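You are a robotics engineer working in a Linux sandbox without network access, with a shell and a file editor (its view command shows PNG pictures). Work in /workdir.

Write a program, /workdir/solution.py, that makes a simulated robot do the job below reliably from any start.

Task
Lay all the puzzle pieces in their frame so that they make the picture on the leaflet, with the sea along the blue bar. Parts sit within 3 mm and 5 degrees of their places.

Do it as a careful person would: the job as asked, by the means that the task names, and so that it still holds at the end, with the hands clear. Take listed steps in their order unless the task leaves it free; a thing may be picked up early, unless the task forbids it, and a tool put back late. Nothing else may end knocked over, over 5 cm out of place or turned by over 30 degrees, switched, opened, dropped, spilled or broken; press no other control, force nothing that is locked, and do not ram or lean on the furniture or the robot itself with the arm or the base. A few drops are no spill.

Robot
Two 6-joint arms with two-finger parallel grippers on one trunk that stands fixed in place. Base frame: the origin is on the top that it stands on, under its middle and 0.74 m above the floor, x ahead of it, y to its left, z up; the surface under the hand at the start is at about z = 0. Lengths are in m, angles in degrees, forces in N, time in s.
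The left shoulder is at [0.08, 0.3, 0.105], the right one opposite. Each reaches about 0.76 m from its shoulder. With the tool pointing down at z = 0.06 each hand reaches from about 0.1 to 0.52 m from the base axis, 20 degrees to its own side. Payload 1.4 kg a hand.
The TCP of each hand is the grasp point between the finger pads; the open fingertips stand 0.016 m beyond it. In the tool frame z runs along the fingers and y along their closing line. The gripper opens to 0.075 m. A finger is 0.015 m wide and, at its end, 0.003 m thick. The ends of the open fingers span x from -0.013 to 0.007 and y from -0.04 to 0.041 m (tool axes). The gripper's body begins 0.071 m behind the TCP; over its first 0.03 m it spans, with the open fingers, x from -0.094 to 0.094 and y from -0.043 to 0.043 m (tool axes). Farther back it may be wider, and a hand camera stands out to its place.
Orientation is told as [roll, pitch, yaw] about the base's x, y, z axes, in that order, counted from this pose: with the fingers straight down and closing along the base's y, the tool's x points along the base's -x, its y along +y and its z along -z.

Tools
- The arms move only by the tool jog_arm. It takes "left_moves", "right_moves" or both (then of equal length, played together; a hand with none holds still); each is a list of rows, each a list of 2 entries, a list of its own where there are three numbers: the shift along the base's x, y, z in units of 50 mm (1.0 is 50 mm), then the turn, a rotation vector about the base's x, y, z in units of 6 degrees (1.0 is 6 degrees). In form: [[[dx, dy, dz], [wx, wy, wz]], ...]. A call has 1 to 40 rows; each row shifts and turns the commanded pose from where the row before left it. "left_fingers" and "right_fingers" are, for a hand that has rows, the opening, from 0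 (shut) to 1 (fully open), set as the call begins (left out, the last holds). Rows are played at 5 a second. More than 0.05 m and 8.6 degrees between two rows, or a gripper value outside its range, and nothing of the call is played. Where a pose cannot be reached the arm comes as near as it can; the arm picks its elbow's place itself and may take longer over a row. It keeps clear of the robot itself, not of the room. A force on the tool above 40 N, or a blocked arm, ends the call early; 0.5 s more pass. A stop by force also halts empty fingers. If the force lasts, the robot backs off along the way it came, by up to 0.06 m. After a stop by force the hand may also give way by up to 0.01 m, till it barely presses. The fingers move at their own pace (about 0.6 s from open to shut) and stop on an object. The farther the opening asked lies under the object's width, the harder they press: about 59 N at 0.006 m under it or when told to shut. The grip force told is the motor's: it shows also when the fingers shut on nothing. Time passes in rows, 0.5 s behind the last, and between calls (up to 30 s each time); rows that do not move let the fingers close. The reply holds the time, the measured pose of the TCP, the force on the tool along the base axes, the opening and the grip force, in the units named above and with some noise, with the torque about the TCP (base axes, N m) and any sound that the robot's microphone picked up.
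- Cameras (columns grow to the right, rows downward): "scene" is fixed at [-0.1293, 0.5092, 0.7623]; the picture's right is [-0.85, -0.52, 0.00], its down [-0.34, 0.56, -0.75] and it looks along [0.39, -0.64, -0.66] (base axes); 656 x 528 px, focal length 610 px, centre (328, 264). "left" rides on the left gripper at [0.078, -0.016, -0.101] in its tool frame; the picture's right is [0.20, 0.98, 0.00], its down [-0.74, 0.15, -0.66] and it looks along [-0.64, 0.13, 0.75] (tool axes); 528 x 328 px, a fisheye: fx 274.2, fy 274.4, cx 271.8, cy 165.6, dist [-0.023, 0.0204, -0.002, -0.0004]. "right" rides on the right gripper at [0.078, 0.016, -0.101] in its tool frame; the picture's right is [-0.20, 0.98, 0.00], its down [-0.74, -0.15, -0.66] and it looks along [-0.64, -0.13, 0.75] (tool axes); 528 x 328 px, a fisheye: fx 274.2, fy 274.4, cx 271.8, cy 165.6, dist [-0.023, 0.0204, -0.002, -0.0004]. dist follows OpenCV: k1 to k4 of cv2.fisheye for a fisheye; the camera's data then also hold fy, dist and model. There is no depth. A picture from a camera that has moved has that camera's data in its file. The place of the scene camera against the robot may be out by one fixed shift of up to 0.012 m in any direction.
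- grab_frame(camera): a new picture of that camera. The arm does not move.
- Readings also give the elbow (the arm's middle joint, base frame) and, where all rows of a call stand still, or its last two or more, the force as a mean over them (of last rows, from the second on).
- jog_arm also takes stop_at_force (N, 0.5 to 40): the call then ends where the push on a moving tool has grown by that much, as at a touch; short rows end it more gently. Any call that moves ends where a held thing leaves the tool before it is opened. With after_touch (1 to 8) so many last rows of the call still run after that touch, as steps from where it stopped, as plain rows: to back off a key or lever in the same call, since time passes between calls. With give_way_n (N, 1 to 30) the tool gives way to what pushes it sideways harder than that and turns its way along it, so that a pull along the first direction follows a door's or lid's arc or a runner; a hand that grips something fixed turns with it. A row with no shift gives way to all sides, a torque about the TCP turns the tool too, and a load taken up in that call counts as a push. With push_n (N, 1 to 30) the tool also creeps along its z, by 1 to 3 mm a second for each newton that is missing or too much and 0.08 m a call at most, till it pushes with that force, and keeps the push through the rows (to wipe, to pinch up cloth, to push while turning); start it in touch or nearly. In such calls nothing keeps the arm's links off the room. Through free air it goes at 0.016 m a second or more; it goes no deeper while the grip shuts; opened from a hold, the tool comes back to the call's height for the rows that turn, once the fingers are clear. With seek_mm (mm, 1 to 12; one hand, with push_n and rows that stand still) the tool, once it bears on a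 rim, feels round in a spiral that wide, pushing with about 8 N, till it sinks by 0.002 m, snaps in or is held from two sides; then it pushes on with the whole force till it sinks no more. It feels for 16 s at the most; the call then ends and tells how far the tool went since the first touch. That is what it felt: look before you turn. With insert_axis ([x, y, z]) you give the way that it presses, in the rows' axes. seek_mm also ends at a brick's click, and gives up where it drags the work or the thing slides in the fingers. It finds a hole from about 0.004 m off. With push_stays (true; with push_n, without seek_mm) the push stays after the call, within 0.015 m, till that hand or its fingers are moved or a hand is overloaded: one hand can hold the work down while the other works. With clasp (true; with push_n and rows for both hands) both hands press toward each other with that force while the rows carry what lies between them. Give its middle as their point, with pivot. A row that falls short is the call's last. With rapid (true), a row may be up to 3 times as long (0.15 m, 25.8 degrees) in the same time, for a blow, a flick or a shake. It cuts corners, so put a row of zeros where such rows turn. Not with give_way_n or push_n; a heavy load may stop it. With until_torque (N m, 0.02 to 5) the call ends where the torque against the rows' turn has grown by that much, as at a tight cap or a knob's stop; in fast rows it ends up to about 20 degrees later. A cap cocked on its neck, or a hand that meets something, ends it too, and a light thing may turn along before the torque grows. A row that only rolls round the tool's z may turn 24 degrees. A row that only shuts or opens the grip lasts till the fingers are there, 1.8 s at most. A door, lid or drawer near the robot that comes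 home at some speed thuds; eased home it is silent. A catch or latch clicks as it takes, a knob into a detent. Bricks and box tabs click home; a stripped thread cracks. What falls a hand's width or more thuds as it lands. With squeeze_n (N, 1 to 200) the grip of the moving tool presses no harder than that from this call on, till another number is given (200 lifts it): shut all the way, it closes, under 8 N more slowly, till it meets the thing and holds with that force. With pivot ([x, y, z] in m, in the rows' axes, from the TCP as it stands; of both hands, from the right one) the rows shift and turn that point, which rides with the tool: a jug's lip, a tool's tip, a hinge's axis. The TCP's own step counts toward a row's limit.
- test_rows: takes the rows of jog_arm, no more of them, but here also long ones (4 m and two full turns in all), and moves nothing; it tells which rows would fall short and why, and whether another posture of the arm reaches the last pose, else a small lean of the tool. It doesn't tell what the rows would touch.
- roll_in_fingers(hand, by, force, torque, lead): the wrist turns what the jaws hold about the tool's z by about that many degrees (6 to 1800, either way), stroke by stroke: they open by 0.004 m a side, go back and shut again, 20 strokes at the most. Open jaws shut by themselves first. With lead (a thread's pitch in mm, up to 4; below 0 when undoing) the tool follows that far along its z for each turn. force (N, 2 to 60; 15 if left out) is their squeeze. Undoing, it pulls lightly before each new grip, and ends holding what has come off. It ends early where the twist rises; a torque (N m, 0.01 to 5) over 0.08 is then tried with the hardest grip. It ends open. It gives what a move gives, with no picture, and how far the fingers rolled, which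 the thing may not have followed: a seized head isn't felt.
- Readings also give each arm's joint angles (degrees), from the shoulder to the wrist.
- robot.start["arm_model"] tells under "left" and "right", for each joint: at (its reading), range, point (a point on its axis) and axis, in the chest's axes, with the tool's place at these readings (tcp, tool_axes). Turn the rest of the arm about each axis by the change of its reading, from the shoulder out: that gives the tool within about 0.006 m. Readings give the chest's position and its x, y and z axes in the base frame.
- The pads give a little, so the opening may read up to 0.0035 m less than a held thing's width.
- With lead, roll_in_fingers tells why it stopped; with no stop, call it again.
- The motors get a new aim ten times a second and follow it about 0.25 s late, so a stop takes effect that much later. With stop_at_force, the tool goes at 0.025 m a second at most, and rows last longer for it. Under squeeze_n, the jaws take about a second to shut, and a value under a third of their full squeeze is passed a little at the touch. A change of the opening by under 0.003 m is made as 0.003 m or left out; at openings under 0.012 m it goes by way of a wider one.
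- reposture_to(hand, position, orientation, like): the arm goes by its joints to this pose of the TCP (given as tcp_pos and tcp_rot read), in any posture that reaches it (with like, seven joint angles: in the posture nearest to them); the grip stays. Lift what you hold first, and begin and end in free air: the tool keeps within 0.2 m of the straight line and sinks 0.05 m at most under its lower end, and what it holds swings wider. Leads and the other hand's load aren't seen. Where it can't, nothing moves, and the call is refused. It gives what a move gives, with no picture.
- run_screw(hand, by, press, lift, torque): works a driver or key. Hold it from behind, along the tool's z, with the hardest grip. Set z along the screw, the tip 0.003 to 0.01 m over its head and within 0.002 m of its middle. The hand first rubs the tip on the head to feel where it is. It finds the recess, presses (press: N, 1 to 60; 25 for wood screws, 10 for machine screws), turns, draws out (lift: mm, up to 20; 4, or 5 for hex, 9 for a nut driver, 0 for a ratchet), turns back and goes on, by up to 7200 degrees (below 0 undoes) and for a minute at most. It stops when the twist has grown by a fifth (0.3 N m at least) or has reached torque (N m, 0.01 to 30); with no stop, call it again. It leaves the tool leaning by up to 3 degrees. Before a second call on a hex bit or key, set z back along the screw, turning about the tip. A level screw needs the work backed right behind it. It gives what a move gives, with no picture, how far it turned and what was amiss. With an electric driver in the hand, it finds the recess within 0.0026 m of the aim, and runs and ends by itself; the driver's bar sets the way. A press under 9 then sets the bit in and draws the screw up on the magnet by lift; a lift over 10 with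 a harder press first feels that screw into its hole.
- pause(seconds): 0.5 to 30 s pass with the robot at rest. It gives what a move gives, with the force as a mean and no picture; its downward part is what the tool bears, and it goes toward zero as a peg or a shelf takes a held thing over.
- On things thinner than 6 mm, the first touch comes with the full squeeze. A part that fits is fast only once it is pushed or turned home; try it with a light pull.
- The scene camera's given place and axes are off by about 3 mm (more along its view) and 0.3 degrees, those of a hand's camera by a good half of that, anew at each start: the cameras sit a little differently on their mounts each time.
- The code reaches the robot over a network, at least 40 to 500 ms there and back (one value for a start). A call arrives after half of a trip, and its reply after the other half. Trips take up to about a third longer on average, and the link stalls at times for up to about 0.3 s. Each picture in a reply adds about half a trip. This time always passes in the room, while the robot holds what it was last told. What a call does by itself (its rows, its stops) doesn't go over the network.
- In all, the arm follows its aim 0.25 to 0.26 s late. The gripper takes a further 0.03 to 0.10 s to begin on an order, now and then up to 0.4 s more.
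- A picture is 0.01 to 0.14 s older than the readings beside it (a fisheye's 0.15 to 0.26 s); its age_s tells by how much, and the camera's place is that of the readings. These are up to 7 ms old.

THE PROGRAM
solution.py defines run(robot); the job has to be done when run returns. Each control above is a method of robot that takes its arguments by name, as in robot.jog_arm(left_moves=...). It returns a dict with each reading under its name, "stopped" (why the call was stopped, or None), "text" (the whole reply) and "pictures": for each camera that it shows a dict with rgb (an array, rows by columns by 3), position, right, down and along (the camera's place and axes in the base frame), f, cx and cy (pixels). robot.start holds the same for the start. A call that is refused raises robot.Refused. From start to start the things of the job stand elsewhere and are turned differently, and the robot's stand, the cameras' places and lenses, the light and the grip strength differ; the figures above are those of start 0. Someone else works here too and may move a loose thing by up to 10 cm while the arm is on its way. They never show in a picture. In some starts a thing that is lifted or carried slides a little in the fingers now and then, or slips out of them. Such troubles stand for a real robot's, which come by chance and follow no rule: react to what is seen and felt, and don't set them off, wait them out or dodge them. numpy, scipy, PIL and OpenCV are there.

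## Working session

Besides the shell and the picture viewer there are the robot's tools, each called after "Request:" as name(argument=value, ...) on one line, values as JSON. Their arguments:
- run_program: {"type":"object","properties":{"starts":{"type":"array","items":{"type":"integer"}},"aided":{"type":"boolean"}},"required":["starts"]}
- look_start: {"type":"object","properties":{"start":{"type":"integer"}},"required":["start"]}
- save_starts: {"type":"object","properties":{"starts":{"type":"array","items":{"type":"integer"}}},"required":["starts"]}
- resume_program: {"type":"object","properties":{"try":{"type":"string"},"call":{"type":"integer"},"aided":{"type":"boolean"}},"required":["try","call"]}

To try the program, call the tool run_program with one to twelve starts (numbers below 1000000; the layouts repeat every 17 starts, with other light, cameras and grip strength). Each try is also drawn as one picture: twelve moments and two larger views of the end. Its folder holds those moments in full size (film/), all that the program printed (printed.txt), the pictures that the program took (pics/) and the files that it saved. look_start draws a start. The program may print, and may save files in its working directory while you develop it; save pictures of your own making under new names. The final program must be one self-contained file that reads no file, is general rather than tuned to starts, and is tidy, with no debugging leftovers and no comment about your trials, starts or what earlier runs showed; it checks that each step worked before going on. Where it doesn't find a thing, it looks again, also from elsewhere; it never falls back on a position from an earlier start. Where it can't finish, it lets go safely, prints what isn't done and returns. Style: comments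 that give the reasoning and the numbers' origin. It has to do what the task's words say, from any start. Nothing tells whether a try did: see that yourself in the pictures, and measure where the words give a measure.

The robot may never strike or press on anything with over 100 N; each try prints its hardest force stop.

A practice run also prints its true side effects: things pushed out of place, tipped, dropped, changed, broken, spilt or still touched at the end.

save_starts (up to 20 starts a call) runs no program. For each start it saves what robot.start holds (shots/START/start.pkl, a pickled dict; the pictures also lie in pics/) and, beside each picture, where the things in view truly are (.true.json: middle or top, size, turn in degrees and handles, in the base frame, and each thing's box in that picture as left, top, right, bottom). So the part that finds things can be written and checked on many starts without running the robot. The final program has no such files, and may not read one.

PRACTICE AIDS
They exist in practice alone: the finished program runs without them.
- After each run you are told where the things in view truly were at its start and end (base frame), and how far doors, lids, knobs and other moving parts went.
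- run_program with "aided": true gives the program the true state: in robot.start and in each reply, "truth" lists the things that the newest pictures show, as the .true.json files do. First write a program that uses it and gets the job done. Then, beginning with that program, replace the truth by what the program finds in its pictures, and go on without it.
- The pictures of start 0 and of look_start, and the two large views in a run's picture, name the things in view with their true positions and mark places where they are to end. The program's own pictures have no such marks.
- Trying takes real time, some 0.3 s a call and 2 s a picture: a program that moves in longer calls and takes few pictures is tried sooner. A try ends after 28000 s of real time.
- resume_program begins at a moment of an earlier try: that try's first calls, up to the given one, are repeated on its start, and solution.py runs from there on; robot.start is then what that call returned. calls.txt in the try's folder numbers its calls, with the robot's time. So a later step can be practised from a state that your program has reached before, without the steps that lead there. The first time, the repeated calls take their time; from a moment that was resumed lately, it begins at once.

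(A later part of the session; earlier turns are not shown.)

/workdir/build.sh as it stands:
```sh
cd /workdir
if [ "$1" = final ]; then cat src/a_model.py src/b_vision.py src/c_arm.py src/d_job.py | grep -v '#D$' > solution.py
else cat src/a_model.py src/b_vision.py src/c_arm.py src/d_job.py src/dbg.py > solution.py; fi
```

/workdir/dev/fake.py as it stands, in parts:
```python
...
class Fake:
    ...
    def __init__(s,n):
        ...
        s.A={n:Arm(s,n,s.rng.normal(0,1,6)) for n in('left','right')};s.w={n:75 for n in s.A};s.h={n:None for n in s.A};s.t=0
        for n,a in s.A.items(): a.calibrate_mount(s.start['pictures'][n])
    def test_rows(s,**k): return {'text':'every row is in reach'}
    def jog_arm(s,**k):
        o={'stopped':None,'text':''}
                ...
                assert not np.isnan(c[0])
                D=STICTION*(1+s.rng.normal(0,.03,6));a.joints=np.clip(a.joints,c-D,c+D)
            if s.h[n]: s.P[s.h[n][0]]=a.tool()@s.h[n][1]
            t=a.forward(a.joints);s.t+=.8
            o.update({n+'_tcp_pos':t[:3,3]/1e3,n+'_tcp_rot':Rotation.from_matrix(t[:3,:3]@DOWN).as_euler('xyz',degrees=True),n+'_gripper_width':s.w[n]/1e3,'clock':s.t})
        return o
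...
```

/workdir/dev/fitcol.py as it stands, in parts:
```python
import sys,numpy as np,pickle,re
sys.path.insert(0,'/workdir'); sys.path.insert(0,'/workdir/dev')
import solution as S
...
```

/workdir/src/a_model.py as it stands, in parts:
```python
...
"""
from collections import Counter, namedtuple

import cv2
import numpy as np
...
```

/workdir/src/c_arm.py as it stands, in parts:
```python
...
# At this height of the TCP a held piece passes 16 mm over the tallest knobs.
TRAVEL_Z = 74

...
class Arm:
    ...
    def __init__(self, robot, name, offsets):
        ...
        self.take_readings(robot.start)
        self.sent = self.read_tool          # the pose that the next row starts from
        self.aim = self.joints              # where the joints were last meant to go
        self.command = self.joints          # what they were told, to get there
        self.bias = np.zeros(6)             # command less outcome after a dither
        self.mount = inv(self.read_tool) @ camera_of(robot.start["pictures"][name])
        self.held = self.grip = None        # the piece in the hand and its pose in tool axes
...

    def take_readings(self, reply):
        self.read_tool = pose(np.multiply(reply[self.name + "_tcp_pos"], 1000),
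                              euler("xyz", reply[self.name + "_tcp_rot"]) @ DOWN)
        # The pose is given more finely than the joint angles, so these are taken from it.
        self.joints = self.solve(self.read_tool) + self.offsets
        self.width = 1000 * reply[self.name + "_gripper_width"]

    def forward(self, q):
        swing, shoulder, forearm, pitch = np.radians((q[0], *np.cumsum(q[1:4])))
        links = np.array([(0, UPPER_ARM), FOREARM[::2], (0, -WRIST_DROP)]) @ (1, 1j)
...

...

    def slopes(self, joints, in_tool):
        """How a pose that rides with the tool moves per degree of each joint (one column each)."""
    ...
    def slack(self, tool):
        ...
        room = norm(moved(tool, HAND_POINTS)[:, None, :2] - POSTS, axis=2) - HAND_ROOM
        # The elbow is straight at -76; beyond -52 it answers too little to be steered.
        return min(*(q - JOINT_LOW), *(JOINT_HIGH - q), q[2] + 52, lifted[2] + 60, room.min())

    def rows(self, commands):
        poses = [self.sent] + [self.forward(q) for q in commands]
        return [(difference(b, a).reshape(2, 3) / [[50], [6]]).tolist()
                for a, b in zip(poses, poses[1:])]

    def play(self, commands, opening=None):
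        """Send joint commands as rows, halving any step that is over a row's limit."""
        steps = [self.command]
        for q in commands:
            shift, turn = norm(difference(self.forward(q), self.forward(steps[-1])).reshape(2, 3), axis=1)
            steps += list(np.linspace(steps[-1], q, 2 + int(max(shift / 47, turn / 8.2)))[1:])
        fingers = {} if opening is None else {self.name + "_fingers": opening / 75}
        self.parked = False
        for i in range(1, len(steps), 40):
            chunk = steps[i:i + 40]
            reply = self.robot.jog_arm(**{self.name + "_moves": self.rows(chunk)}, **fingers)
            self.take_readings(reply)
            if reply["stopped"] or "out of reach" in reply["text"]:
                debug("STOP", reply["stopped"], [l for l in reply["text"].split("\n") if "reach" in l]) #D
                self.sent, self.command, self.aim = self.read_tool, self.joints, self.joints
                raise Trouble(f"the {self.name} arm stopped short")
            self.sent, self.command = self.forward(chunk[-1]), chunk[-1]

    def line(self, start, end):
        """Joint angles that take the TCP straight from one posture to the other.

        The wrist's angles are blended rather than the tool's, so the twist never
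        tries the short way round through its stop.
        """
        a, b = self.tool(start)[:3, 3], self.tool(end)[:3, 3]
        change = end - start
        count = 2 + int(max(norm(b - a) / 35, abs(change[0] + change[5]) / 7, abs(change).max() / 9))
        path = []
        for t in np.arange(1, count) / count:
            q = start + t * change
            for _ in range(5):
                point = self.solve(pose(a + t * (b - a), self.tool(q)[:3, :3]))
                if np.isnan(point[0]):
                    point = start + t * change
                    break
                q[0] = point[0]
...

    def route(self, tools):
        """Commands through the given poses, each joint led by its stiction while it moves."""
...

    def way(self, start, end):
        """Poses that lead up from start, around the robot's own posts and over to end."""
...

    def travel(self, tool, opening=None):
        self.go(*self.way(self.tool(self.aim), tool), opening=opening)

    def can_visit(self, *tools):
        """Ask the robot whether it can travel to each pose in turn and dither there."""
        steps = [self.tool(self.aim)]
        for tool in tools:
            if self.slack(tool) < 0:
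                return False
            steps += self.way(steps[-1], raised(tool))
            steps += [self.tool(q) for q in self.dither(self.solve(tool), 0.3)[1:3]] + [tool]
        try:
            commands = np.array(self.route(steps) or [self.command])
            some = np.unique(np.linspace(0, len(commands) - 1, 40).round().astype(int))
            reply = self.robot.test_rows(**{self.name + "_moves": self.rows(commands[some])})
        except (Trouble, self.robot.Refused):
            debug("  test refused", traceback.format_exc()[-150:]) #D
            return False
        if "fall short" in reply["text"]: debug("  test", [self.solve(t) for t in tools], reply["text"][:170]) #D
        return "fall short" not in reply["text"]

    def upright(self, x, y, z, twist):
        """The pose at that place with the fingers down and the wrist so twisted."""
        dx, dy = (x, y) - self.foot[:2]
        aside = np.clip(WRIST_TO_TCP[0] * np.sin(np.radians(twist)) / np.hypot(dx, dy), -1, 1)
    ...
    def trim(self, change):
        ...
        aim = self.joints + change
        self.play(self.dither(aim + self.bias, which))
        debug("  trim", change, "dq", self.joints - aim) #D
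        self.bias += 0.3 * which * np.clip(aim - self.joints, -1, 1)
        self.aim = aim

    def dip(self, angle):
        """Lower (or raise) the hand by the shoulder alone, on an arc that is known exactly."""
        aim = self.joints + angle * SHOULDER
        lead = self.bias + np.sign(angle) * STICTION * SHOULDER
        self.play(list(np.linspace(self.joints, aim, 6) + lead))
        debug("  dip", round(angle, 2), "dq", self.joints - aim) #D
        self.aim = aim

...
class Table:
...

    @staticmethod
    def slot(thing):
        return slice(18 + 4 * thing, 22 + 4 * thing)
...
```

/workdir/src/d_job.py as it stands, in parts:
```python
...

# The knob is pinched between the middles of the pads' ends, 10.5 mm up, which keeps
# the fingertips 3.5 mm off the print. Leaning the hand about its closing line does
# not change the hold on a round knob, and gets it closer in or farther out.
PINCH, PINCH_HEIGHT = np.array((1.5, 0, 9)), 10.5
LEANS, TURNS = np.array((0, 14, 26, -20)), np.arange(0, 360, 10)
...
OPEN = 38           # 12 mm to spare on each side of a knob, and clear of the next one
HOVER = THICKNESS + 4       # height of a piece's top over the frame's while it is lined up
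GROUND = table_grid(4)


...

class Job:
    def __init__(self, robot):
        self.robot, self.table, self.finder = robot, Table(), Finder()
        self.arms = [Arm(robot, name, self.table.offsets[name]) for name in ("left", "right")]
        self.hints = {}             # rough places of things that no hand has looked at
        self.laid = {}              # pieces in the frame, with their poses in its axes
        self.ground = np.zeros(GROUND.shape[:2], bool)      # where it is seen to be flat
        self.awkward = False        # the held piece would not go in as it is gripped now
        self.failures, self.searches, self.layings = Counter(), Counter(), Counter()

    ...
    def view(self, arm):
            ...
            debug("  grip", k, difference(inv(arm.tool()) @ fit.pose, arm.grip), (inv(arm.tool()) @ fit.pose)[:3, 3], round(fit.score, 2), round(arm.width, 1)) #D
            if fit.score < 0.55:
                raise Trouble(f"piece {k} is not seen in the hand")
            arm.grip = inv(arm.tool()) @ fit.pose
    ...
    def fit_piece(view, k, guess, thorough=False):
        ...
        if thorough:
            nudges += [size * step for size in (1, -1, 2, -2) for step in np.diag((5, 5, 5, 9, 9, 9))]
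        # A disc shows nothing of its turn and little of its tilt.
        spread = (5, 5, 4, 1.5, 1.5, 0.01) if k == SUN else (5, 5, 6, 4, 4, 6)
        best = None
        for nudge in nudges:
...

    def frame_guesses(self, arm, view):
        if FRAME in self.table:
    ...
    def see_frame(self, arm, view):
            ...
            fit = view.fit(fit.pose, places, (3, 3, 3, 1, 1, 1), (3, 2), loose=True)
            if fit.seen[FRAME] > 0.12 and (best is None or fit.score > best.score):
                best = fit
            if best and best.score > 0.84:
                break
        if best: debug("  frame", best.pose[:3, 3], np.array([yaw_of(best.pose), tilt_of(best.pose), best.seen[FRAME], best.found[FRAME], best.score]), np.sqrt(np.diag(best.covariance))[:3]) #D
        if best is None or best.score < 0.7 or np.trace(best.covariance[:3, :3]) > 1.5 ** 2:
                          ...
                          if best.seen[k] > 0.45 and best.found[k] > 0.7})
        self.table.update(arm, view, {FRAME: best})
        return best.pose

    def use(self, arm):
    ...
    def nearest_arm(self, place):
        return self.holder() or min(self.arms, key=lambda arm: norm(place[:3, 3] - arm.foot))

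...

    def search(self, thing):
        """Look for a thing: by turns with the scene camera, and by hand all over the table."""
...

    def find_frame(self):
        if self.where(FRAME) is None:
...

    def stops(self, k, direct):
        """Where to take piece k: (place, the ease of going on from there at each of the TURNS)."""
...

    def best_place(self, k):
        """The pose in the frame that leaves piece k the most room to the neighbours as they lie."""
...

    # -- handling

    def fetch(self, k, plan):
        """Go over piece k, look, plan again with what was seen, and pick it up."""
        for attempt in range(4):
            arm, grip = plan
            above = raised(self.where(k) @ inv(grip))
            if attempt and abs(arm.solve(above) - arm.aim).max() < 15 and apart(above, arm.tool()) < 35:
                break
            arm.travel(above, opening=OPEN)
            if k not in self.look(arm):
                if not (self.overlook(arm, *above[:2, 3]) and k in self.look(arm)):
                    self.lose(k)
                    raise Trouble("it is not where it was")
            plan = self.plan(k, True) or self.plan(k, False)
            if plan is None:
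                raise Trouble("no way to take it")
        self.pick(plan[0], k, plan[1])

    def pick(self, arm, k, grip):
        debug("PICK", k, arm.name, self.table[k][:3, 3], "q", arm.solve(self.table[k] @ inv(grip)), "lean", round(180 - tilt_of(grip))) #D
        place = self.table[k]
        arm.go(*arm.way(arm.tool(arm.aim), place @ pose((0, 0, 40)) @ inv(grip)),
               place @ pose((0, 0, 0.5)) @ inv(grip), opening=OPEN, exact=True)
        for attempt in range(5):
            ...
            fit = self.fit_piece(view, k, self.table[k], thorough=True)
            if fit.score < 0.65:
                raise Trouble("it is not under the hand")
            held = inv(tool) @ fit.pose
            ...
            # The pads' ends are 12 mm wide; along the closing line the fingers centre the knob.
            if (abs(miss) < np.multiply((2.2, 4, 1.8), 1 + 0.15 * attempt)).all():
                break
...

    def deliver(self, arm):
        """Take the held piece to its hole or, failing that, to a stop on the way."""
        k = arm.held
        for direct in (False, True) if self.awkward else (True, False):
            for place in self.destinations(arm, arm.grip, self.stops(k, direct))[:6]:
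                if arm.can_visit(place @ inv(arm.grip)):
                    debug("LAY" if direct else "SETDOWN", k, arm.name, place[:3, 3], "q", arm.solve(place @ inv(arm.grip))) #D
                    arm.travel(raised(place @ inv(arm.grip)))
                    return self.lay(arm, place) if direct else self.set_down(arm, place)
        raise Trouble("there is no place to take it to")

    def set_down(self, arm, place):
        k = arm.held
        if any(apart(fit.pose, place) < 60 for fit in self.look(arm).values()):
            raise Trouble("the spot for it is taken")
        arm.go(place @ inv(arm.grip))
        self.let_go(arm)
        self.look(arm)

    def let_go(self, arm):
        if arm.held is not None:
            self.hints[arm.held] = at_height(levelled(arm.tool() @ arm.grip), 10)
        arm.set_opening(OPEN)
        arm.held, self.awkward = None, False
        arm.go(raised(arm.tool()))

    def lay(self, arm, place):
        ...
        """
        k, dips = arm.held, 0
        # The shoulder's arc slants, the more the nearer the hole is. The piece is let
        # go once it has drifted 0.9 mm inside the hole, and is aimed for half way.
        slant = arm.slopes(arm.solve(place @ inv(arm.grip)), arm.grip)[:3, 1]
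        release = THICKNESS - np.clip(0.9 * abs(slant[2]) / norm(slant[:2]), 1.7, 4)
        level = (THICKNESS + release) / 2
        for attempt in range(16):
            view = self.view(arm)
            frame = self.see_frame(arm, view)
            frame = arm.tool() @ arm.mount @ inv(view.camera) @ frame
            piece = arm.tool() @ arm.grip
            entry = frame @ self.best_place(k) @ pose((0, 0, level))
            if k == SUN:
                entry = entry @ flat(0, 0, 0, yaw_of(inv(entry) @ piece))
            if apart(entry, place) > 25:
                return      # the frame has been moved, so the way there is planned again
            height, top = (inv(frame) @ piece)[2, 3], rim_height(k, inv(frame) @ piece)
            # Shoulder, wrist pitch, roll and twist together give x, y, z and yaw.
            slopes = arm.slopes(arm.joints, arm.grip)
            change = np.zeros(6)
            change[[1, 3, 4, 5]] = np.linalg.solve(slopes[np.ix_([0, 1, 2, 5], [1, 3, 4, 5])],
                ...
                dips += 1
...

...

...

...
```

```bash
cd /workdir && cat dev/ed.py && cp -r src dev/src_v1 && python3 - <<'EOF'
import sys; sys.path.insert(0,'/workdir/dev')
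from ed import sub
sub('c_arm.py',
'''        self.sent = self.read_tool          # the pose that the next row starts from
''','',
'''        self.mount = inv(self.read_tool) @ camera_of(robot.start["pictures"][name])''',
'''        self.mount = inv(self.forward(self.joints)) @ camera_of(robot.start["pictures"][name])''',
('    def take_readings','    def forward'),
'''    def take_readings(self, reply):
        tool = pose(np.multiply(reply[self.name + "_tcp_pos"], 1000),
                    euler("xyz", reply[self.name + "_tcp_rot"]) @ DOWN)
        # The pose is given more finely than the joint angles, so these are taken from it.
        self.joints = self.solve(tool) + self.offsets
        self.posture = reply[self.name + "_joint angles"]
        self.width = 1000 * reply[self.name + "_gripper_width"]

''',
'''    def slopes(self, joints, in_tool):''',
'''    def reach(self, place):
        return apart(place, pose(self.foot))

    def stiction(self, q):
        """The shoulder's friction grows with its load: it doubles from 230 to 560 mm of reach."""
        return STICTION * (1 + SHOULDER * (self.reach(self.forward(q)) - 230) / 330)

    def slopes(self, joints, in_tool):''',
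'''        # The elbow is straight at -76;''',
'''        # An arm that reaches past the trunk has to pass it with its forearm too.
        ahead, aside, _ = -self.foot @ flat(0, 0, 0, q[0])[:3, :3]
        room = np.append(room, np.hypot(aside, ahead - np.clip(ahead, 0, self.reach(tool) - 60)) - 118)
        # The elbow is straight at -76;''',
('    def rows(','    def line('),
'''    def rows(self, commands):
        poses = [self.forward(q) for q in (self.command, *commands)]
        return [(difference(b, a).reshape(2, 3) / [[50], [6]]).tolist()
                for a, b in zip(poses, poses[1:])]

    def anchor(self):
        """State the commanded pose outright. Rows are relative, and their sum creeps."""
        tool = self.forward(self.command)
        angles = Rotation.from_matrix(tool[:3, :3] @ DOWN).as_euler("xyz", degrees=True)
        with suppress(self.robot.Refused):      # then the next one will do
            self.take_readings(self.robot.reposture_to(
                hand=self.name, position=(tool[:3, 3] / 1000).tolist(),
                orientation=angles.tolist(), like=self.posture))
            return #D
        debug("ANCHOR REFUSED") #D

    def play(self, commands, opening=None):
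        """Send joint commands as rows within the rows' limits. Tells whether all were played."""
        steps = [self.command]
        for q in commands:
            shift, turn = norm(difference(self.forward(q), self.forward(steps[-1])).reshape(2, 3), axis=1)
            steps += list(np.linspace(steps[-1], q, 2 + int(max(shift / 47, turn / 8.2)))[1:])
        fingers = {} if opening is None else {self.name + "_fingers": opening / 75}
        self.parked = False
        for i in range(1, len(steps), 40):
            chunk = steps[i:i + 40]
            reply = self.robot.jog_arm(**{self.name + "_moves": self.rows(chunk)}, **fingers)
            self.take_readings(reply)
            self.command = chunk[-1]
            if reply["stopped"] or "out of reach" in reply["text"]:
                debug("STOP", reply["stopped"], [l for l in reply["text"].split("\\n") if "reach" in l or "sound" in l], self.tool()[:3, 3], reply[self.name + "_ft_force"]) #D
                self.command = self.aim = self.joints
                self.anchor()
                # Ending a little short does no harm: the next picture tells where the hand is.
                if reply["stopped"] or norm((self.tool() - self.tool(steps[-1]))[:3, 3]) > 20:
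                    raise Trouble(f"the {self.name} arm {reply['stopped'] or 'fell short'}")
                return False
        return True

''',
'''        The wrist's angles are blended rather than the tool's, so the twist never
        tries the short way round through its stop.
''','''        The wrist's angles are blended rather than the tool's, so the twist never
        tries the short way round through its stop. Near the arm's foot the line bends
        round it.
''',
'''            q = start + t * change
            for _ in range(5):
                point = self.solve(pose(a + t * (b - a), self.tool(q)[:3, :3]))
''','''            q, place = start + t * change, a + t * (b - a)
            radius = min(250, (1 - t) * self.reach(pose(a)) + t * self.reach(pose(b)))
            place[:2] += (place - self.foot)[:2] * max(radius / self.reach(pose(place)) - 1, 0)
            for _ in range(5):
                point = self.solve(pose(place, self.tool(q)[:3, :3]))
''',
('    def route(','    def way('),
'''    def route(self, last, tools):
        """Commands through the given poses, each joint led by its stiction while it moves."""
        commands, lead = [], np.zeros(6)
        for tool in tools:
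            end = self.solve(tool)
            if np.isnan(end[0]):
                raise Trouble(f"the {self.name} arm does not reach")
            if abs(end - last).max() < 0.01:
                continue
            for q in self.line(last, end) + [end]:
                lead, last = np.clip(lead + 2 * (q - last), -1, 1), q
                command = q + lead * self.stiction(q) + self.bias
                commands.append(np.clip(command, JOINT_LOW - 3, JOINT_HIGH + 3))
        return commands

    def dither(self, centre, which=1):
        """A dying shake that leaves the joints in the middle of their friction bands.

        Shoulder and elbow swing against each other, so the hand keeps its height.
        """
        sizes = self.stiction(centre) + np.outer(np.linspace(0.4, -0.4, 8), STICTION)
        swings = sizes * which * np.outer((-1) ** np.arange(8), (1, 1, -1, 1, 1, 1))
        return [*(centre + np.repeat(swings, 2, axis=0)), centre]

    def go(self, *tools, opening=None, exact=False):
        commands = self.route(self.aim, tools) or [self.command]
        aim = self.solve(tools[-1])
        if self.play(commands + (self.dither(aim + self.bias) if exact else []), opening):
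            self.aim = aim
            self.bias += 0.25 * exact * np.clip(aim - self.joints, -1, 1)
        debug("  go", self.name[0], tools[-1][:3, 3], "err", difference(self.tool(), tools[-1]), "dq", self.joints - aim, "X" * exact) #D

''',
('    def travel(','    def upright('),
'''    def travel(self, tool, opening=None):
        self.anchor()
        self.go(*self.way(self.tool(self.aim), tool), opening=opening)

    def can_visit(self, *tools):
        """Ask the robot whether it can travel to each pose in turn and dither there."""
        if min(map(self.slack, tools)) < 0:
            return False
        commands, last, share = [], self.aim, 40 // len(tools) - 4
        for tool in tools:
            route = self.route(last, self.way(self.tool(last), raised(tool)))
            commands += route[::-1 - len(route) // share][::-1]
            commands += self.route(self.solve(raised(tool)), [tool])[-1:]
            last = self.solve(tool)
            commands += self.dither(last)[1:3] + [last]
        try:
            reply = self.robot.test_rows(**{self.name + "_moves": self.rows(commands)})
        except self.robot.Refused:
            debug("  test refused", traceback.format_exc()[-150:]) #D
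            return False
        if "fall short" in reply["text"]: debug("  test", [self.solve(t) for t in tools], len(commands), reply["text"][:170]) #D
        return "fall short" not in reply["text"]

''',
'''        self.play(self.dither(aim + self.bias, which))
        debug("  trim", change, "dq", self.joints - aim) #D
        self.bias += 0.3 * which * np.clip(aim - self.joints, -1, 1)
        self.aim = aim
''','''        if self.play(self.dither(aim + self.bias, which)):
            self.aim = aim
            self.bias += 0.25 * which * np.clip(aim - self.joints, -1, 1)
        debug("  trim", change, "dq", self.joints - aim) #D
''',
'''        aim = self.joints + angle * SHOULDER
        lead = self.bias + np.sign(angle) * STICTION * SHOULDER
        self.play(list(np.linspace(self.joints, aim, 6) + lead))
''','''        aim, way = self.joints + angle * SHOULDER, np.sign(angle)
        # If it already stands against more than the usual lead, that is what it takes.
        lead = max(self.stiction(aim)[1], way * (self.command - self.bias - self.joints)[1])
        self.play(list(np.linspace(self.joints, aim, 6) + self.bias + way * lead * SHOULDER))
''',
'''        debug("  dip", round(angle, 2), "dq", self.joints - aim) #D
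        self.aim = aim''','''        debug("  dip", round(angle, 2), "dq", self.joints - aim, "lead", round(lead, 2)) #D
        self.aim = self.joints''')
sub('a_model.py','from collections import Counter, namedtuple\n','from collections import Counter, namedtuple\nfrom contextlib import suppress\n')
EOF
grep -n "read_tool\|\.sent" src/[a-d]_*.py
```

```text
def sub(f,*pairs):
    f='/workdir/src/'+f;s=open(f).read()
    for a,b in zip(pairs[::2],pairs[1::2]):
        if isinstance(a,tuple):
            assert s.count(a[0])==1,(s.count(a[0]),a[0]);i=s.index(a[0]);j=s.index(a[1],i);s=s[:i]+b+s[j:]
        else:
            assert s.count(a)==1,(s.count(a),a);s=s.replace(a,b)
    open(f,'w').write(s)
```

```bash
cd /workdir && python3 - <<'EOF'
import sys; sys.path.insert(0,'/workdir/dev')
from ed import sub
sub('c_arm.py','TRAVEL_Z = 74','TRAVEL_Z = 75')
sub('a_model.py','from contextlib import suppress\n','from contextlib import suppress\nfrom copy import copy\n')
sub('b_vision.py','''    @staticmethod
    def frame(view''','''    def aslant(self, view, k, centre):
        """The likeliest poses near centre of piece k, if it lies on top of other things.

        With one side up on a knob it slants by up to 35 degrees.
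        """
        slants = [(0, 0, 0), *(euler("z", way) @ (24, 0, 0) for way in range(0, 360, 45))]
        guesses, turned = [], copy(view)
        for x, y in table_grid(45, centre, 45.1).reshape(-1, 2):
            for slant in slants:
                plane = pose((x, y, 24), slant)
                turned.camera = inv(plane) @ view.camera
                guesses += [(score, plane @ place) for found in self.pieces(turned, (0, 0), 65, 0)
                            for score, j, place in found if j == k]
        return [place for _, place in sorted(guesses, key=lambda guess: -guess[0])[:8]]

    @staticmethod
    def frame(view''')
sub('d_job.py',
'''# The knob is pinched between the middles of the pads' ends, 10.5 mm up, which keeps
# the fingertips 3.5 mm off''','''# The knob is pinched between the middles of the pads' ends, 12 mm up, which keeps
# the fingertips 5 mm off''',
'np.array((1.5, 0, 9)), 10.5','np.array((1.5, 0, 9)), 12',
'HOVER = THICKNESS + 4 ','HOVER = THICKNESS + 5 ',
'''GROUND = table_grid(4)
''','''APPROACH = pose((0, 0, 40))     # from here the fingers come down along the knob
GROUND = table_grid(4)
# From these spots (mirrored for the right arm) a hand's camera sees all that it reaches.
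STATIONS = ((270, 90), (140, 0), (110, 150), (400, -10), (430, 140), (270, 280),
            (440, 340), (430, 540), (300, 560), (180, 620), (80, 480), (230, 440))

Plan = namedtuple("Plan", "arm grip key")
''',
'''class Job:
''','''class Hole:
    """The hole that the frame and the laid pieces, as they lie, leave for piece k."""

    def __init__(self, k, laid):
        points, ways = sampled(OUTLINES[k])
        rim = moved(home(k), with_z(points))
        self.home, self.outward = home(k), ways[:, ::-1] * (1, -1)
        self.edge = with_z(points * (k != SUN), -THICKNESS)     # turning the sun changes no gap
        self.widths = np.full(len(points), GAP)
        for j in neighbours(k):
            in_j = moved(inv(home(j)), rim)
            # A neighbour still to come can give way a little.
            give = self.outward_part(moved(laid[j], in_j) - rim) if j in laid else 0.3
            self.widths = np.where(depth_in(OUTLINES[j], in_j) > -1.5 * GAP, GAP + give, self.widths)

        def placed(x):
            return self.home @ flat(x[0], x[1], 0, x[2])

        self.best = placed(minimize(lambda x: np.logaddexp.reduce(-5 * self.gaps(placed(x))), (0, 0, 0)).x)
        self.room = self.gaps(self.best).min()

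    def outward_part(self, shifts):
        return (shifts[:, :2] * self.outward).sum(1)

    def gaps(self, place):
        return self.widths - self.outward_part(moved(place, self.edge) - moved(self.home, self.edge))


class Job:
''',
'''        self.failures, self''','''        self.ruled_out = set()      # the keys of plans that have failed
        self.frame_score = 1        # how well the frame fitted last time
        self.failures, self''',
'''            nudges += [size * step for size in (1, -1, 2, -2) for step in np.diag((5, 5, 5, 9, 9, 9))]
        # A disc shows nothing of its turn and little of its tilt.
        spread = (5, 5, 4, 1.5, 1.5, 0.01) if k == SUN else (5, 5, 6, 4, 4, 6)
''','''            steps = np.diag((5, 5, 5, 9, 9, 9))[:3 if k == SUN else 6]
            nudges += [size * step for size in (1, -1, 2, -2) for step in steps]
        # A disc shows nothing of its turn and little of its tilt.
        spread = (5, 5, 4, 1.5, 1.5, 0.01) if k == SUN else (5, 5, 6, 4, 4, 6)
''',
'''    def frame_guesses(self''','''    def spot(self, arm, k):
        """Look for piece k about where it is expected, be it aslant or among laid pieces."""
        view, expected = self.view(arm), self.where(k)
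        if k in self.look(arm, view):
            return True
        guesses = [expected, *self.finder.aslant(view, k, expected[:2, 3])]
        fit = max((self.fit_piece(view, k, guess) for guess in guesses), key=lambda fit: fit.score)
        fit = self.fit_piece(view, k, fit.pose, thorough=True)
        debug("  spot", k, difference(fit.pose, expected), np.array([fit.score, fit.seen[k], tilt_of(fit.pose), fit.pose[2, 3]])) #D
        # Between its neighbours a dark piece shows little more than half of its edges.
        enough = 0.55 if rim_shift(k, fit.pose, expected) < 6 and k != SUN else 0.74
        if fit.seen[k] < 0.5 or fit.score < enough:
            return False
        self.table.update(arm, view, {k: fit})
        return True

    def frame_guesses(self''',
'''            if fit.seen[FRAME] > 0.12 and (best is None or fit.score > best.score):
                best = fit
            if best and best.score > 0.84:
                break
''','''            if fit.seen[FRAME] > 0.12 and (best is None or fit.score > best.score):
                best = fit
            if best and best.score > min(0.84, self.frame_score - 0.02):
                break
''',
'''        self.table.update(arm, view, {FRAME: best})
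''','''        self.table.update(arm, view, {FRAME: best})
        self.frame_score = best.score
''',
'''key=lambda arm: norm(place[:3, 3] - arm.foot))''','''key=lambda arm: arm.reach(place))''',
('    def search(self','    def find_frame'),
'''    def tour(self):
        """Look over the table by hand, giving the arm and its picture at each station."""
        for arm in [self.holder()] if self.holder() else self.arms:
            for x, y in STATIONS:
                if self.overlook(arm, x, y * arm.side):
                    view = self.view(arm)
                    self.look(arm, view)
                    yield arm, view

    def search(self, thing):
        """Look for a thing: by turns with the scene camera, and by hand all over the table."""
        self.searches[thing] += 1
        if self.searches[thing] % 2:
            self.use(self.holder())
            self.glance(self.robot.grab_frame(camera="scene")["pictures"]["scene"])
            if self.where(thing) is not None:
                return
        for arm, view in self.tour():
            if thing == FRAME:
                score, place = self.finder.frame(view, arm.tool()[:2, 3], 300)
                if score > 0.25:
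                    self.hints[FRAME] = place
            if self.where(thing) is not None:
                return
        raise Trouble("it was not found")

    def seek_way(self, k):
        """With no way to take piece k, look over the table for free ground, and at k anew."""
        self.ruled_out.clear()
        if not any(self.plan(k, False) for _ in self.tour()):
            self.lose(k)
        raise Trouble("there was no way to take it")

''',
('    def stops(self','    @staticmethod\n    def destinations'),
'''    def layers(self, k):
        """The arms that may lay piece k: only the nearer one, as a far reach steers badly."""
        reaches = [arm.reach(self.table[FRAME] @ home(k)) for arm in self.arms]
        return [arm for arm, reach in zip(self.arms, reaches) if reach < min(reaches) + 30]

    def stops(self, k, direct):
        """Where to take piece k: (place, the ease of going on from there at each of the TURNS)."""
        target = self.table[FRAME] @ home(k)
        if direct:
            return [(target, np.where((TURNS == 0) | (k == SUN), np.inf, -np.inf))]
        laying = [ease(arm, target) for arm in self.layers(k)]
        if k == SUN:
            laying = np.max(laying, axis=2, keepdims=True)
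        stops = []
        for spot in self.free_spots(k):
            taking = [ease(arm, spot) for arm in self.layers(k)]
            stops.append((spot, np.array([np.minimum(np.roll(taking, i, 2), laying).max()
                                          for i in range(len(TURNS))])))
        return stops

    def fingers_free(self, k, tool):
        """Whether the open fingers stay clear of the other pieces' knobs."""
        places = [self.table[FRAME] @ self.laid[j] if j in self.laid else self.table[j]
                  for j in PIECES if j != k and (j in self.laid or j in self.table)]
        tops = [moved(inv(tool) @ place, np.array((0, 0, KNOB_HEIGHT))) for place in places]
        # The box that the fingers' ends fill, widened by a knob's radius.
        return not any((abs(top - (-8, 0, 0)) < (24, 31, 19)).all() for top in tops)

    def plan(self, k, direct):
        """An arm and a grip that take piece k to the frame, or else to a stop on the way."""
        source, stops, options = self.where(k), self.stops(k, direct), []
        for arm in self.layers(k) if direct else self.arms:
            onward = np.full(GRIPS.shape[:2], -np.inf)
            for place, merits in stops:
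                there = ease(arm, place)
                for i, merit in enumerate(merits):
                    onward = np.maximum(onward, np.minimum(np.roll(there, i, 1), merit))
            # The piece will not sit in the hand just as planned: keep 2 in reserve for that.
            for index, value in np.ndenumerate(np.minimum(ease(arm, source), onward - 2)):
                key = (k, direct, arm.name, index, *source[:2, 3] // 10)
                if value > 0 and key not in self.ruled_out:
                    tool = source @ inv(GRIPS[index])
                    value -= 0.4 * np.sqrt(abs(arm.solve(tool) - arm.aim).max())
                    options.append((self.fingers_free(k, tool), value, Plan(arm, GRIPS[index], key)))
        for _, _, plan in sorted(options, key=lambda option: option[:2], reverse=True):
            self.use(plan.arm)
            if any(plan.arm.can_visit(source @ inv(plan.grip), place @ inv(plan.grip))
                   for place in self.destinations(plan.arm, plan.grip, stops)[:1]):
                return plan
            self.ruled_out.add(plan.key)
        return None

''',
('    def best_place(','    # -- handling'),'',
('    def fetch(self','    def pick('),
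'''    def fetch(self, k, plan):
        """Go over piece k, look, plan again with what was seen, and pick it up."""
        for attempt in range(4):
            arm, above = plan.arm, raised(self.where(k) @ APPROACH @ inv(plan.grip))
            if attempt and abs(arm.solve(above) - arm.aim).max() < 15 and apart(above, arm.tool()) < 35:
                break
            arm.travel(above, opening=OPEN)
            if not (self.spot(arm, k) or self.overlook(arm, *above[:2, 3]) and self.spot(arm, k)):
                self.lose(k)
                raise Trouble("it is not where it was")
            plan = self.plan(k, True) or self.plan(k, False)
            if plan is None:
                return      # there may be a way once other pieces have gone
        self.ruled_out.add(plan.key)
        self.pick(plan.arm, k, plan.grip)

''',
'place @ pose((0, 0, 40)) @ inv(grip))','place @ APPROACH @ inv(grip))',
'place @ pose((0, 0, 0.5)) @ inv(grip), opening','place @ inv(grip), opening',
'''            if fit.score < 0.65:
                raise Trouble("it is not under''','''            if fit.score < 0.55:
                raise Trouble("it is not under''',
'(2.2, 4, 1.8), 1 + 0.15 * attempt','(2.7, 4, 2.2), 1 + 0.1 * attempt',
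'''        self.lose(k)

    @staticmethod
    def knob_in''','''        self.origin = self.table[k]
        self.lose(k)

    @staticmethod
    def knob_in''',
'''        self.awkward = False        #''','''        self.origin = None          # where the held piece came from
        self.awkward = False        #''',
('    def deliver(self','    def let_go'),
'''    def deliver(self, arm):
        """Take the held piece to its hole or, failing that, to a stop on the way."""
        k = arm.held
        for direct in (False,) if self.awkward or arm not in self.layers(k) else (True, False):
            for place in self.destinations(arm, arm.grip, self.stops(k, direct))[:12]:
                if arm.can_visit(place @ inv(arm.grip)):
                    debug("LAY" if direct else "SETDOWN", k, arm.name, place[:3, 3], "q", arm.solve(place @ inv(arm.grip))) #D
                    return self.lay(arm, place) if direct else self.set_down(arm, place)
        self.put_back(arm)
        raise Trouble("there is no place to take it to")

    def set_down(self, arm, place):
        arm.travel(raised(place @ inv(arm.grip)))
        if any(apart(fit.pose, place) < 60 for fit in self.look(arm).values()):
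            raise Trouble("the spot for it is taken")
        arm.go(place @ inv(arm.grip))
        self.let_go(arm)
        self.look(arm)

    def put_back(self, arm):
        arm.travel(raised(self.origin @ APPROACH @ inv(arm.grip)))
        arm.go(self.origin @ inv(arm.grip))
        self.let_go(arm)

''',
'''            self.hints[arm.held] = at_height(levelled(arm.tool() @ arm.grip), 10)
''','''            # One that has fallen may have come to lie on top of others, 30 mm up.
            place = levelled(arm.tool() @ arm.grip)
            self.hints[arm.held] = at_height(place, min(place[2, 3], 30))
''',
('        k, dips = arm.held, 0','    def measure_laid'),
'''        k, dips = arm.held, 0
        arm.travel(raised(place @ inv(arm.grip)))
        # The shoulder's arc slants, the more the nearer the hole is. The piece is let
        # go at the depth where it has drifted by 0.9 mm inside the hole.
        slant = arm.slopes(arm.solve(place @ inv(arm.grip)), arm.grip)[:3, 1]
        depth = np.clip(0.9 * abs(slant[2]) / norm(slant[:2]), 1.7, 4)
        for attempt in range(24):
            view = self.view(arm)
            frame = self.see_frame(arm, view)
            frame = arm.tool() @ arm.mount @ inv(view.camera) @ frame
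            piece, hole = arm.tool() @ arm.grip, Hole(k, self.laid)
            # It is aimed for half way down; in a tight hole, for the very top.
            level = THICKNESS - depth * np.clip(hole.room - 0.4, 0, 0.5)
            aim = frame @ hole.best @ pose((0, 0, level))
            if k == SUN:
                aim = aim @ flat(0, 0, 0, yaw_of(inv(aim) @ piece))
            if apart(aim, place) > 25 or arm.slack(aim @ inv(arm.grip)) < -2:
                debug("  REPLAN", difference(aim, place), arm.slack(aim @ inv(arm.grip))) #D
                return      # the frame has been moved or the piece has slid: plan again
            height, top = (inv(frame) @ piece)[2, 3], rim_height(k, inv(frame) @ piece)
            if max(height + 1, top + 0.3) < THICKNESS and apart(aim, piece) < 4:
                debug(f"  IN after {attempt} height {height:.1f} top {top:.1f}", difference(inv(frame) @ piece, home(k))) #D
                self.let_go(arm)
                self.layings[k] += 1
                return self.check_laid(arm, k)
            # Shoulder, wrist pitch, roll and twist together give x, y, z and yaw.
            slopes = arm.slopes(arm.joints, arm.grip)
            change = np.zeros(6)
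            change[[1, 3, 4, 5]] = np.linalg.solve(slopes[np.ix_([0, 1, 2, 5], [1, 3, 4, 5])],
                                                   difference(aim, piece)[[0, 1, 2, 5]])
            tilt = tilt_of(inv(aim) @ arm.tool(arm.joints + change) @ arm.grip)
            per_mm = SHOULDER / slopes[2, 1]
            entering, arriving = (arm.tool(arm.joints + per_mm * (z - height)) @ arm.grip
                                  for z in (THICKNESS, level))
            spare, miss = hole.gaps(inv(frame) @ entering).min(), rim_shift(k, aim, arriving)
            # The demands ease with time, and once the piece is on its way down.
            grace = 0.015 * attempt + 0.4 * bool(dips)
            on_course = spare > 0.3 * hole.room - grace and miss < 0.6 + grace and tilt < 2.5
            debug(f"  try {attempt} height {height:.1f} top {top:.1f} miss {miss:.2f} spare {spare:.2f} room {hole.room:.2f} tilt {tilt:.1f}", difference(inv(frame) @ piece, home(k))) #D
            low, high = height < THICKNESS + 1.5, height > HOVER + 5
            if on_course and dips < 3 and not high:
                arm.dip(per_mm[1] * (THICKNESS - depth - height))
                dips += 1
                continue
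            if dips: debug("  BLOCKED") #D
            dips = 0
            if low or high or tilt > 1.5:
                hover = arm.tool(arm.solve(aim @ inv(arm.grip)) + per_mm * (HOVER - level))
                if low:
                    arm.dip(per_mm[1] * (HOVER + 1 - height))
                arm.go(hover, exact=True)
            else:
                # A joint that is nearly right (in mm at the rim) is better left alone.
                effect = abs(change) * (0, 0, 0, 4.4, 3.2, 1)
                arm.trim(change * (effect >= min(np.clip(hole.room / 3, 0.1, 0.25), effect.max())))
        self.awkward = True
        self.make_room(k)
        raise Trouble("it does not go into its hole")

    def make_room(self, k):
        """If the hole of piece k is tight, the neighbour most to blame is to be laid again."""
        around = [j for j in neighbours(k) if j in self.laid]
        if around and Hole(k, self.laid).room < 0.5:
            self.again.add(max(around, key=lambda j: Hole(k, {**self.laid, j: home(j)}).room))

''',
'''        self.ruled_out = set() ''','''        self.again = set()          # laid pieces that are to be laid anew
        self.ruled_out = set() ''',
'''        for k in set(PIECES) - right:
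            debug("NOT RIGHT", k) #D
            self.hints[k] = self.table[FRAME] @ self.laid.pop(k)
        return len(right) == len(PIECES)
''','''        self.again = set(PIECES) - right
        if self.again: debug("NOT RIGHT", self.again) #D
        return not self.again
''',
('    def next_move(self','def run(robot)'),
'''    def in_the_way(self, k):
        """Whether loose piece k lies in or on the frame, or on top of other things."""
        place = self.where(k)
        over_frame = depth_in(box(*FRAME_OUTER), (inv(self.table[FRAME]) @ place)[None, :3, 3])[0] > -10
        return over_frame or place[2, 3] > 18 or tilt_of(place) > 8

    def next_move(self):
        """The piece to do next (None: all are given up) and its plan, if there is one.

        After what is in the way, pieces that go straight to the frame come first, as
        that clears ground for the others. The sun comes last, when its hole is ringed.
        """
        todo = [k for k in PIECES if k not in self.laid and self.failures[k] < 9]
        urgent = [k for k in todo if self.where(k) is not None and self.in_the_way(k)]
        todo = sorted([k for k in todo if k != SUN] or todo, key=lambda k: self.failures[k] // 3)
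        known = [k for k in todo if self.where(k) is not None]
        for k, direct in ([(k, direct) for k in urgent for direct in (True, False)]
                          + [(k, direct) for direct in (True, False) for k in known]):
            plan = self.plan(k, direct)
            if plan:
                return k, plan
        return next((k for k in todo if k not in known), todo[0] if todo else None), None

    def work(self):
        for arm in self.arms:
            arm.calibrate_mount(self.robot.start["pictures"][arm.name])
        self.glance(self.robot.start["pictures"]["scene"])
        for _ in range(200):        # about 40 steps do it when nothing goes wrong
            thing = FRAME
            try:
                if FRAME not in self.table:
                    self.find_frame()
                elif self.holder():
                    thing = self.holder().held
                    self.deliver(self.holder())
                elif self.again:
                    thing = self.again.pop()
                    self.hints[thing] = self.table[FRAME] @ self.laid.pop(thing)
                elif len(self.laid) < len(PIECES):
                    thing, plan = self.next_move()
                    if plan:
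                        self.fetch(thing, plan)
                    elif thing is None:
                        return
                    elif self.where(thing) is None:
                        self.search(thing)
                    else:
                        self.seek_way(thing)
                elif self.check_all():
                    return
            except self.troubles as trouble:
                if not isinstance(trouble, Trouble): debug("EXC", traceback.format_exc()) #D
                print(f"{'frame' if thing == FRAME else f'piece {thing}'}: {trouble}")
                self.failures[thing] += 1
                if self.failures[thing] > 15:
                    return
                self.recover()

    def recover(self):
        """Open and raise each hand that is at work but has no knob in it."""
        for arm in self.arms:
            if not arm.parked and not (arm.held is not None and self.knob_in(arm)):
                with suppress(*self.troubles):
                    self.let_go(arm)

    def finish(self):
        """Put down what is still held and take the hands away, trying each step twice."""
        for arm in self.arms * 2:
            with suppress(*self.troubles):
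                if arm.held is not None:
                    self.put_back(arm)
                arm.park()
            self.recover()


''',
'''        self.hints = {}             #''','''        self.troubles = (Trouble, robot.Refused, np.linalg.LinAlgError)
        self.hints = {}             #''')
s=open('dev/fake.py').read()
s=s.replace("    def jog_arm(s,**k):","""    def reposture_to(s,hand,position,orientation,like):
        a=s.A[hand];a.sent=pose(np.multiply(position,1000),euler('xyz',orientation)@DOWN);return s.jog_arm(**{hand+'_moves':[[[0,0,0],[0,0,0]]]})
    def jog_arm(s,**k):""").replace("for n,a in s.A.items(): a.calibrate_mount(s.start['pictures'][n])","for n,a in s.A.items(): a.calibrate_mount(s.start['pictures'][n]);a.sent=a.forward(a.joints)").replace("D=STICTION*","D=a.stiction(a.joints)*").replace("'clock':s.t}","'clock':s.t,n+'_joint angles':[0]*7}")
open('dev/fake.py','w').write(s)
EOF
bash build.sh && time python3 dev/fake.py 16 2>&1 | grep -v "^\[[0-9 .]*\]   " | cut -c1-120 | tail -60
```

```text
 mount left [-0.57  1.33 -0.83  0.11  0.01 -0.11] {'hand': np.float64(0.7808219178082192)}
 mount right [ 1.01 -0.55 -1.88 -0.09 -0.    0.08] {'hand': np.float64(0.773972602739726)}
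[0 0] mount left [-0.57  1.33 -0.83  0.11  0.01 -0.11] {'hand': np.float64(0.7808219178082192)}
[0 0] mount right [ 1.01 -0.55 -1.88 -0.09 -0.    0.08] {'hand': np.float64(0.773972602739726)}
[11 16] PICK 1 right [ 409.96 -603.74   14.91] q [-46.54  43.92 -26.23 -16.72   0.54 -97.8 ] lean 0
[15 24] LAY 1 right [ 259.15 -177.79   14.  ] q [ 41.62  -1.26  36.37 -33.71   0.87  67.1 ]
piece 1 laid, 0.7 mm from its place
[35 55] PICK 2 right [110.14  63.79   6.91] q [ 74.94  22.73   9.04 -30.75   0.6  -90.35] lean 0
[39 63] LAY 2 right [ 260.6  -233.04   14.  ] q [  5.95 -12.71  46.61 -32.79   0.68 -97.4 ]
piece 2 laid, 0.4 mm from its place
[57 95] PICK 0 right [298.28 183.35  11.75] q [ 75.87  53.94 -35.5  -24.58 -24.48 106.43] lean 26
[61 103] LAY 0 right [ 263.86 -120.21   14.  ] q [ 57.88  27.54  10.4  -16.56 -16.24  37.7 ]
piece 0 laid, 1.0 mm from its place
[76 124] PICK 3 right [ 357.53 -501.4    12.31] q [-26.88  20.82  10.33 -30.16   0.59  87.49] lean 0
[80 131] LAY 3 right [ 260.15 -288.3    14.  ] q [ -1.07  -3.55  38.66 -34.11   0.42 -20.35]
piece 3 laid, 0.1 mm from its place
[95 152] PICK 4 right [ 463.49 -418.18   12.51] q [-22.52  35.47 -12.04 -22.46   0.58 -80.8 ] lean 0
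[99 159] LAY 4 right [ 319.59 -121.51   14.  ] q [ 30.12  19.51  11.69 -30.33   0.56 -31.47]
piece 4 laid, 0.5 mm from its place
[114 179] PICK 5 right [ 265.07 -403.84   12.24] q [-19.69   1.09  34.6  -34.74   0.58  39.39] lean 0
[118 187] LAY 5 right [ 318.36 -177.53   14.  ] q [ 15.99   5.44  29.47 -33.94   0.76 -87.35]
piece 5 laid, 0.8 mm from its place
[133 207] PICK 7 right [362.49  -8.58  11.88] q [ 38.84  40.38 -20.09 -19.35   0.58 -54.2 ] lean 0
[137 214] LAY 7 right [ 315.92 -289.48   14.  ] q [ -7.9   -1.94  37.29 -34.29   0.61 -93.53]
piece 7 laid, 0.4 mm from its place
[152 236] PICK 8 right [364.01  83.49  11.93] q [ 52.55  42.19 -23.59 -35.2   -9.24 -28.38] lean 20
[156 244] LAY 8 right [ 375.61 -122.67   14.  ] q [ 32.03  21.6    7.69 -27.09 -19.43 -93.66]
piece 8 laid, 0.6 mm from its place
[171 265] PICK 9 right [ 242.96 -592.96   12.11] q [-63.56  24.23   5.43 -28.73   0.57 -46.79] lean 0
[175 272] LAY 9 right [ 374.41 -178.69   14.  ] q [ 28.77  15.62  16.98 -31.66   0.56  89.95]
piece 9 laid, 1.1 mm from its place
[192 300] PICK 10 right [ 260.67 -495.28   11.93] q [-34.96   3.22  32.39 -34.68   0.57  93.62] lean 0
[196 308] LAY 10 right [ 373.24 -234.55   14.  ] q [  6.7   20.08  10.88 -29.8    0.54 -38.01]
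piece 10 laid, 1.7 mm from its place
[211 328] PICK 11 right [263.97  -6.31  11.72] q [ 48.81  24.89   4.54 -28.5    0.58 -60.13] lean 0
[215 335] LAY 11 right [ 372.04 -290.53   14.  ] q [ -6.72   9.45  24.69 -33.45   0.54 -94.57]
piece 11 laid, 1.2 mm from its place
[234 369] PICK 6 left [456.76  87.27  11.37] q [-33.73  40.25 -19.35 -21.25   0.07 -97.84] lean 0
[238 377] SETDOWN 6 left [260. -32.   8.] q [-56.84  37.14 -13.5  -24.59   0.11  16.45]
[252 400] PICK 6 right [258.88 -30.37  11.55] q [ 46.67  21.91   8.89 -29.88   0.58 -47.74] lean 0
[256 407] LAY 6 right [ 316.07 -228.42   14.  ] q [  4.75  -0.64  35.86 -34.52   0.52 -96.06]
piece 6 laid, 1.3 mm from its place
[272 434] PICK 12 right [356.97 174.25  11.49] q [ 68.14  56.32 -39.87 -25.33 -23.63 112.81] lean 26
[276 442] LAY 12 right [ 343.99 -256.48   14.  ] q [ 31.25  11.58  31.8  -36.42 -24.75  76.1 ]
piece 12: it does not lie right
[293 464] PICK 12 right [ 341.97 -257.18   12.95] q [ 16.66   4.45  30.77 -34.31   0.57  92.16] lean 0
[297 471] LAY 12 right [ 343.99 -256.53   14.01] q [ -1.41   6.7   28.08 -34.09   0.47 -80.  ]
piece 12 laid, 1.8 mm from its place
the puzzle is laid
real 56.03439474105835 cpu 78.116971278 calls 327 clock 511.7999999999869
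[np.float64(1.0), np.float64(0.8), np.float64(0.6), np.float64(0.3), np.float64(0.6), np.float64(0.9), np.float64(1.8), 
real	0m57.077s
user	1m17.716s
sys	0m0.590s
```

```bash
cd /workdir && cat > dev/summ.py <<'EOF'
import sys,re,glob
for pat in sys.argv[1:]:
  for d in sorted(glob.glob('/workdir/runs/'+pat+'*')):
    t=open(d+'/printed.txt').read(); L=t.split('\n')
    c=lambda s:sum(s in l for l in L)
    print('==',d.split('/')[-1],re.sub(r'\.\d+','',[l for l in L if l][-1])[:60],{k:c(k) for k in ('PICK','SETDOWN','BLOCKED','  trim','knob miss','  test','  spot','MOVED','TILTED','REPLAN','REFUSED') if c(k)})
    print('   laid',' '.join(m[0]+':'+m[1] for m in re.findall(r'piece (\d+) laid, ([\d.]+)',t)),'| tries',' '.join(re.findall(r'IN after (\d+)',t)))
    last=''
    for l in L:
        if l and not re.match(r'\[[\d ]+\] (  |PICK|LAY|SETDOWN|mount)|piece \d+ laid|real|the puzzle is',l) and l!=last: print('   ',l[:170]); last=l
EOF
```

```text
(no output)
```

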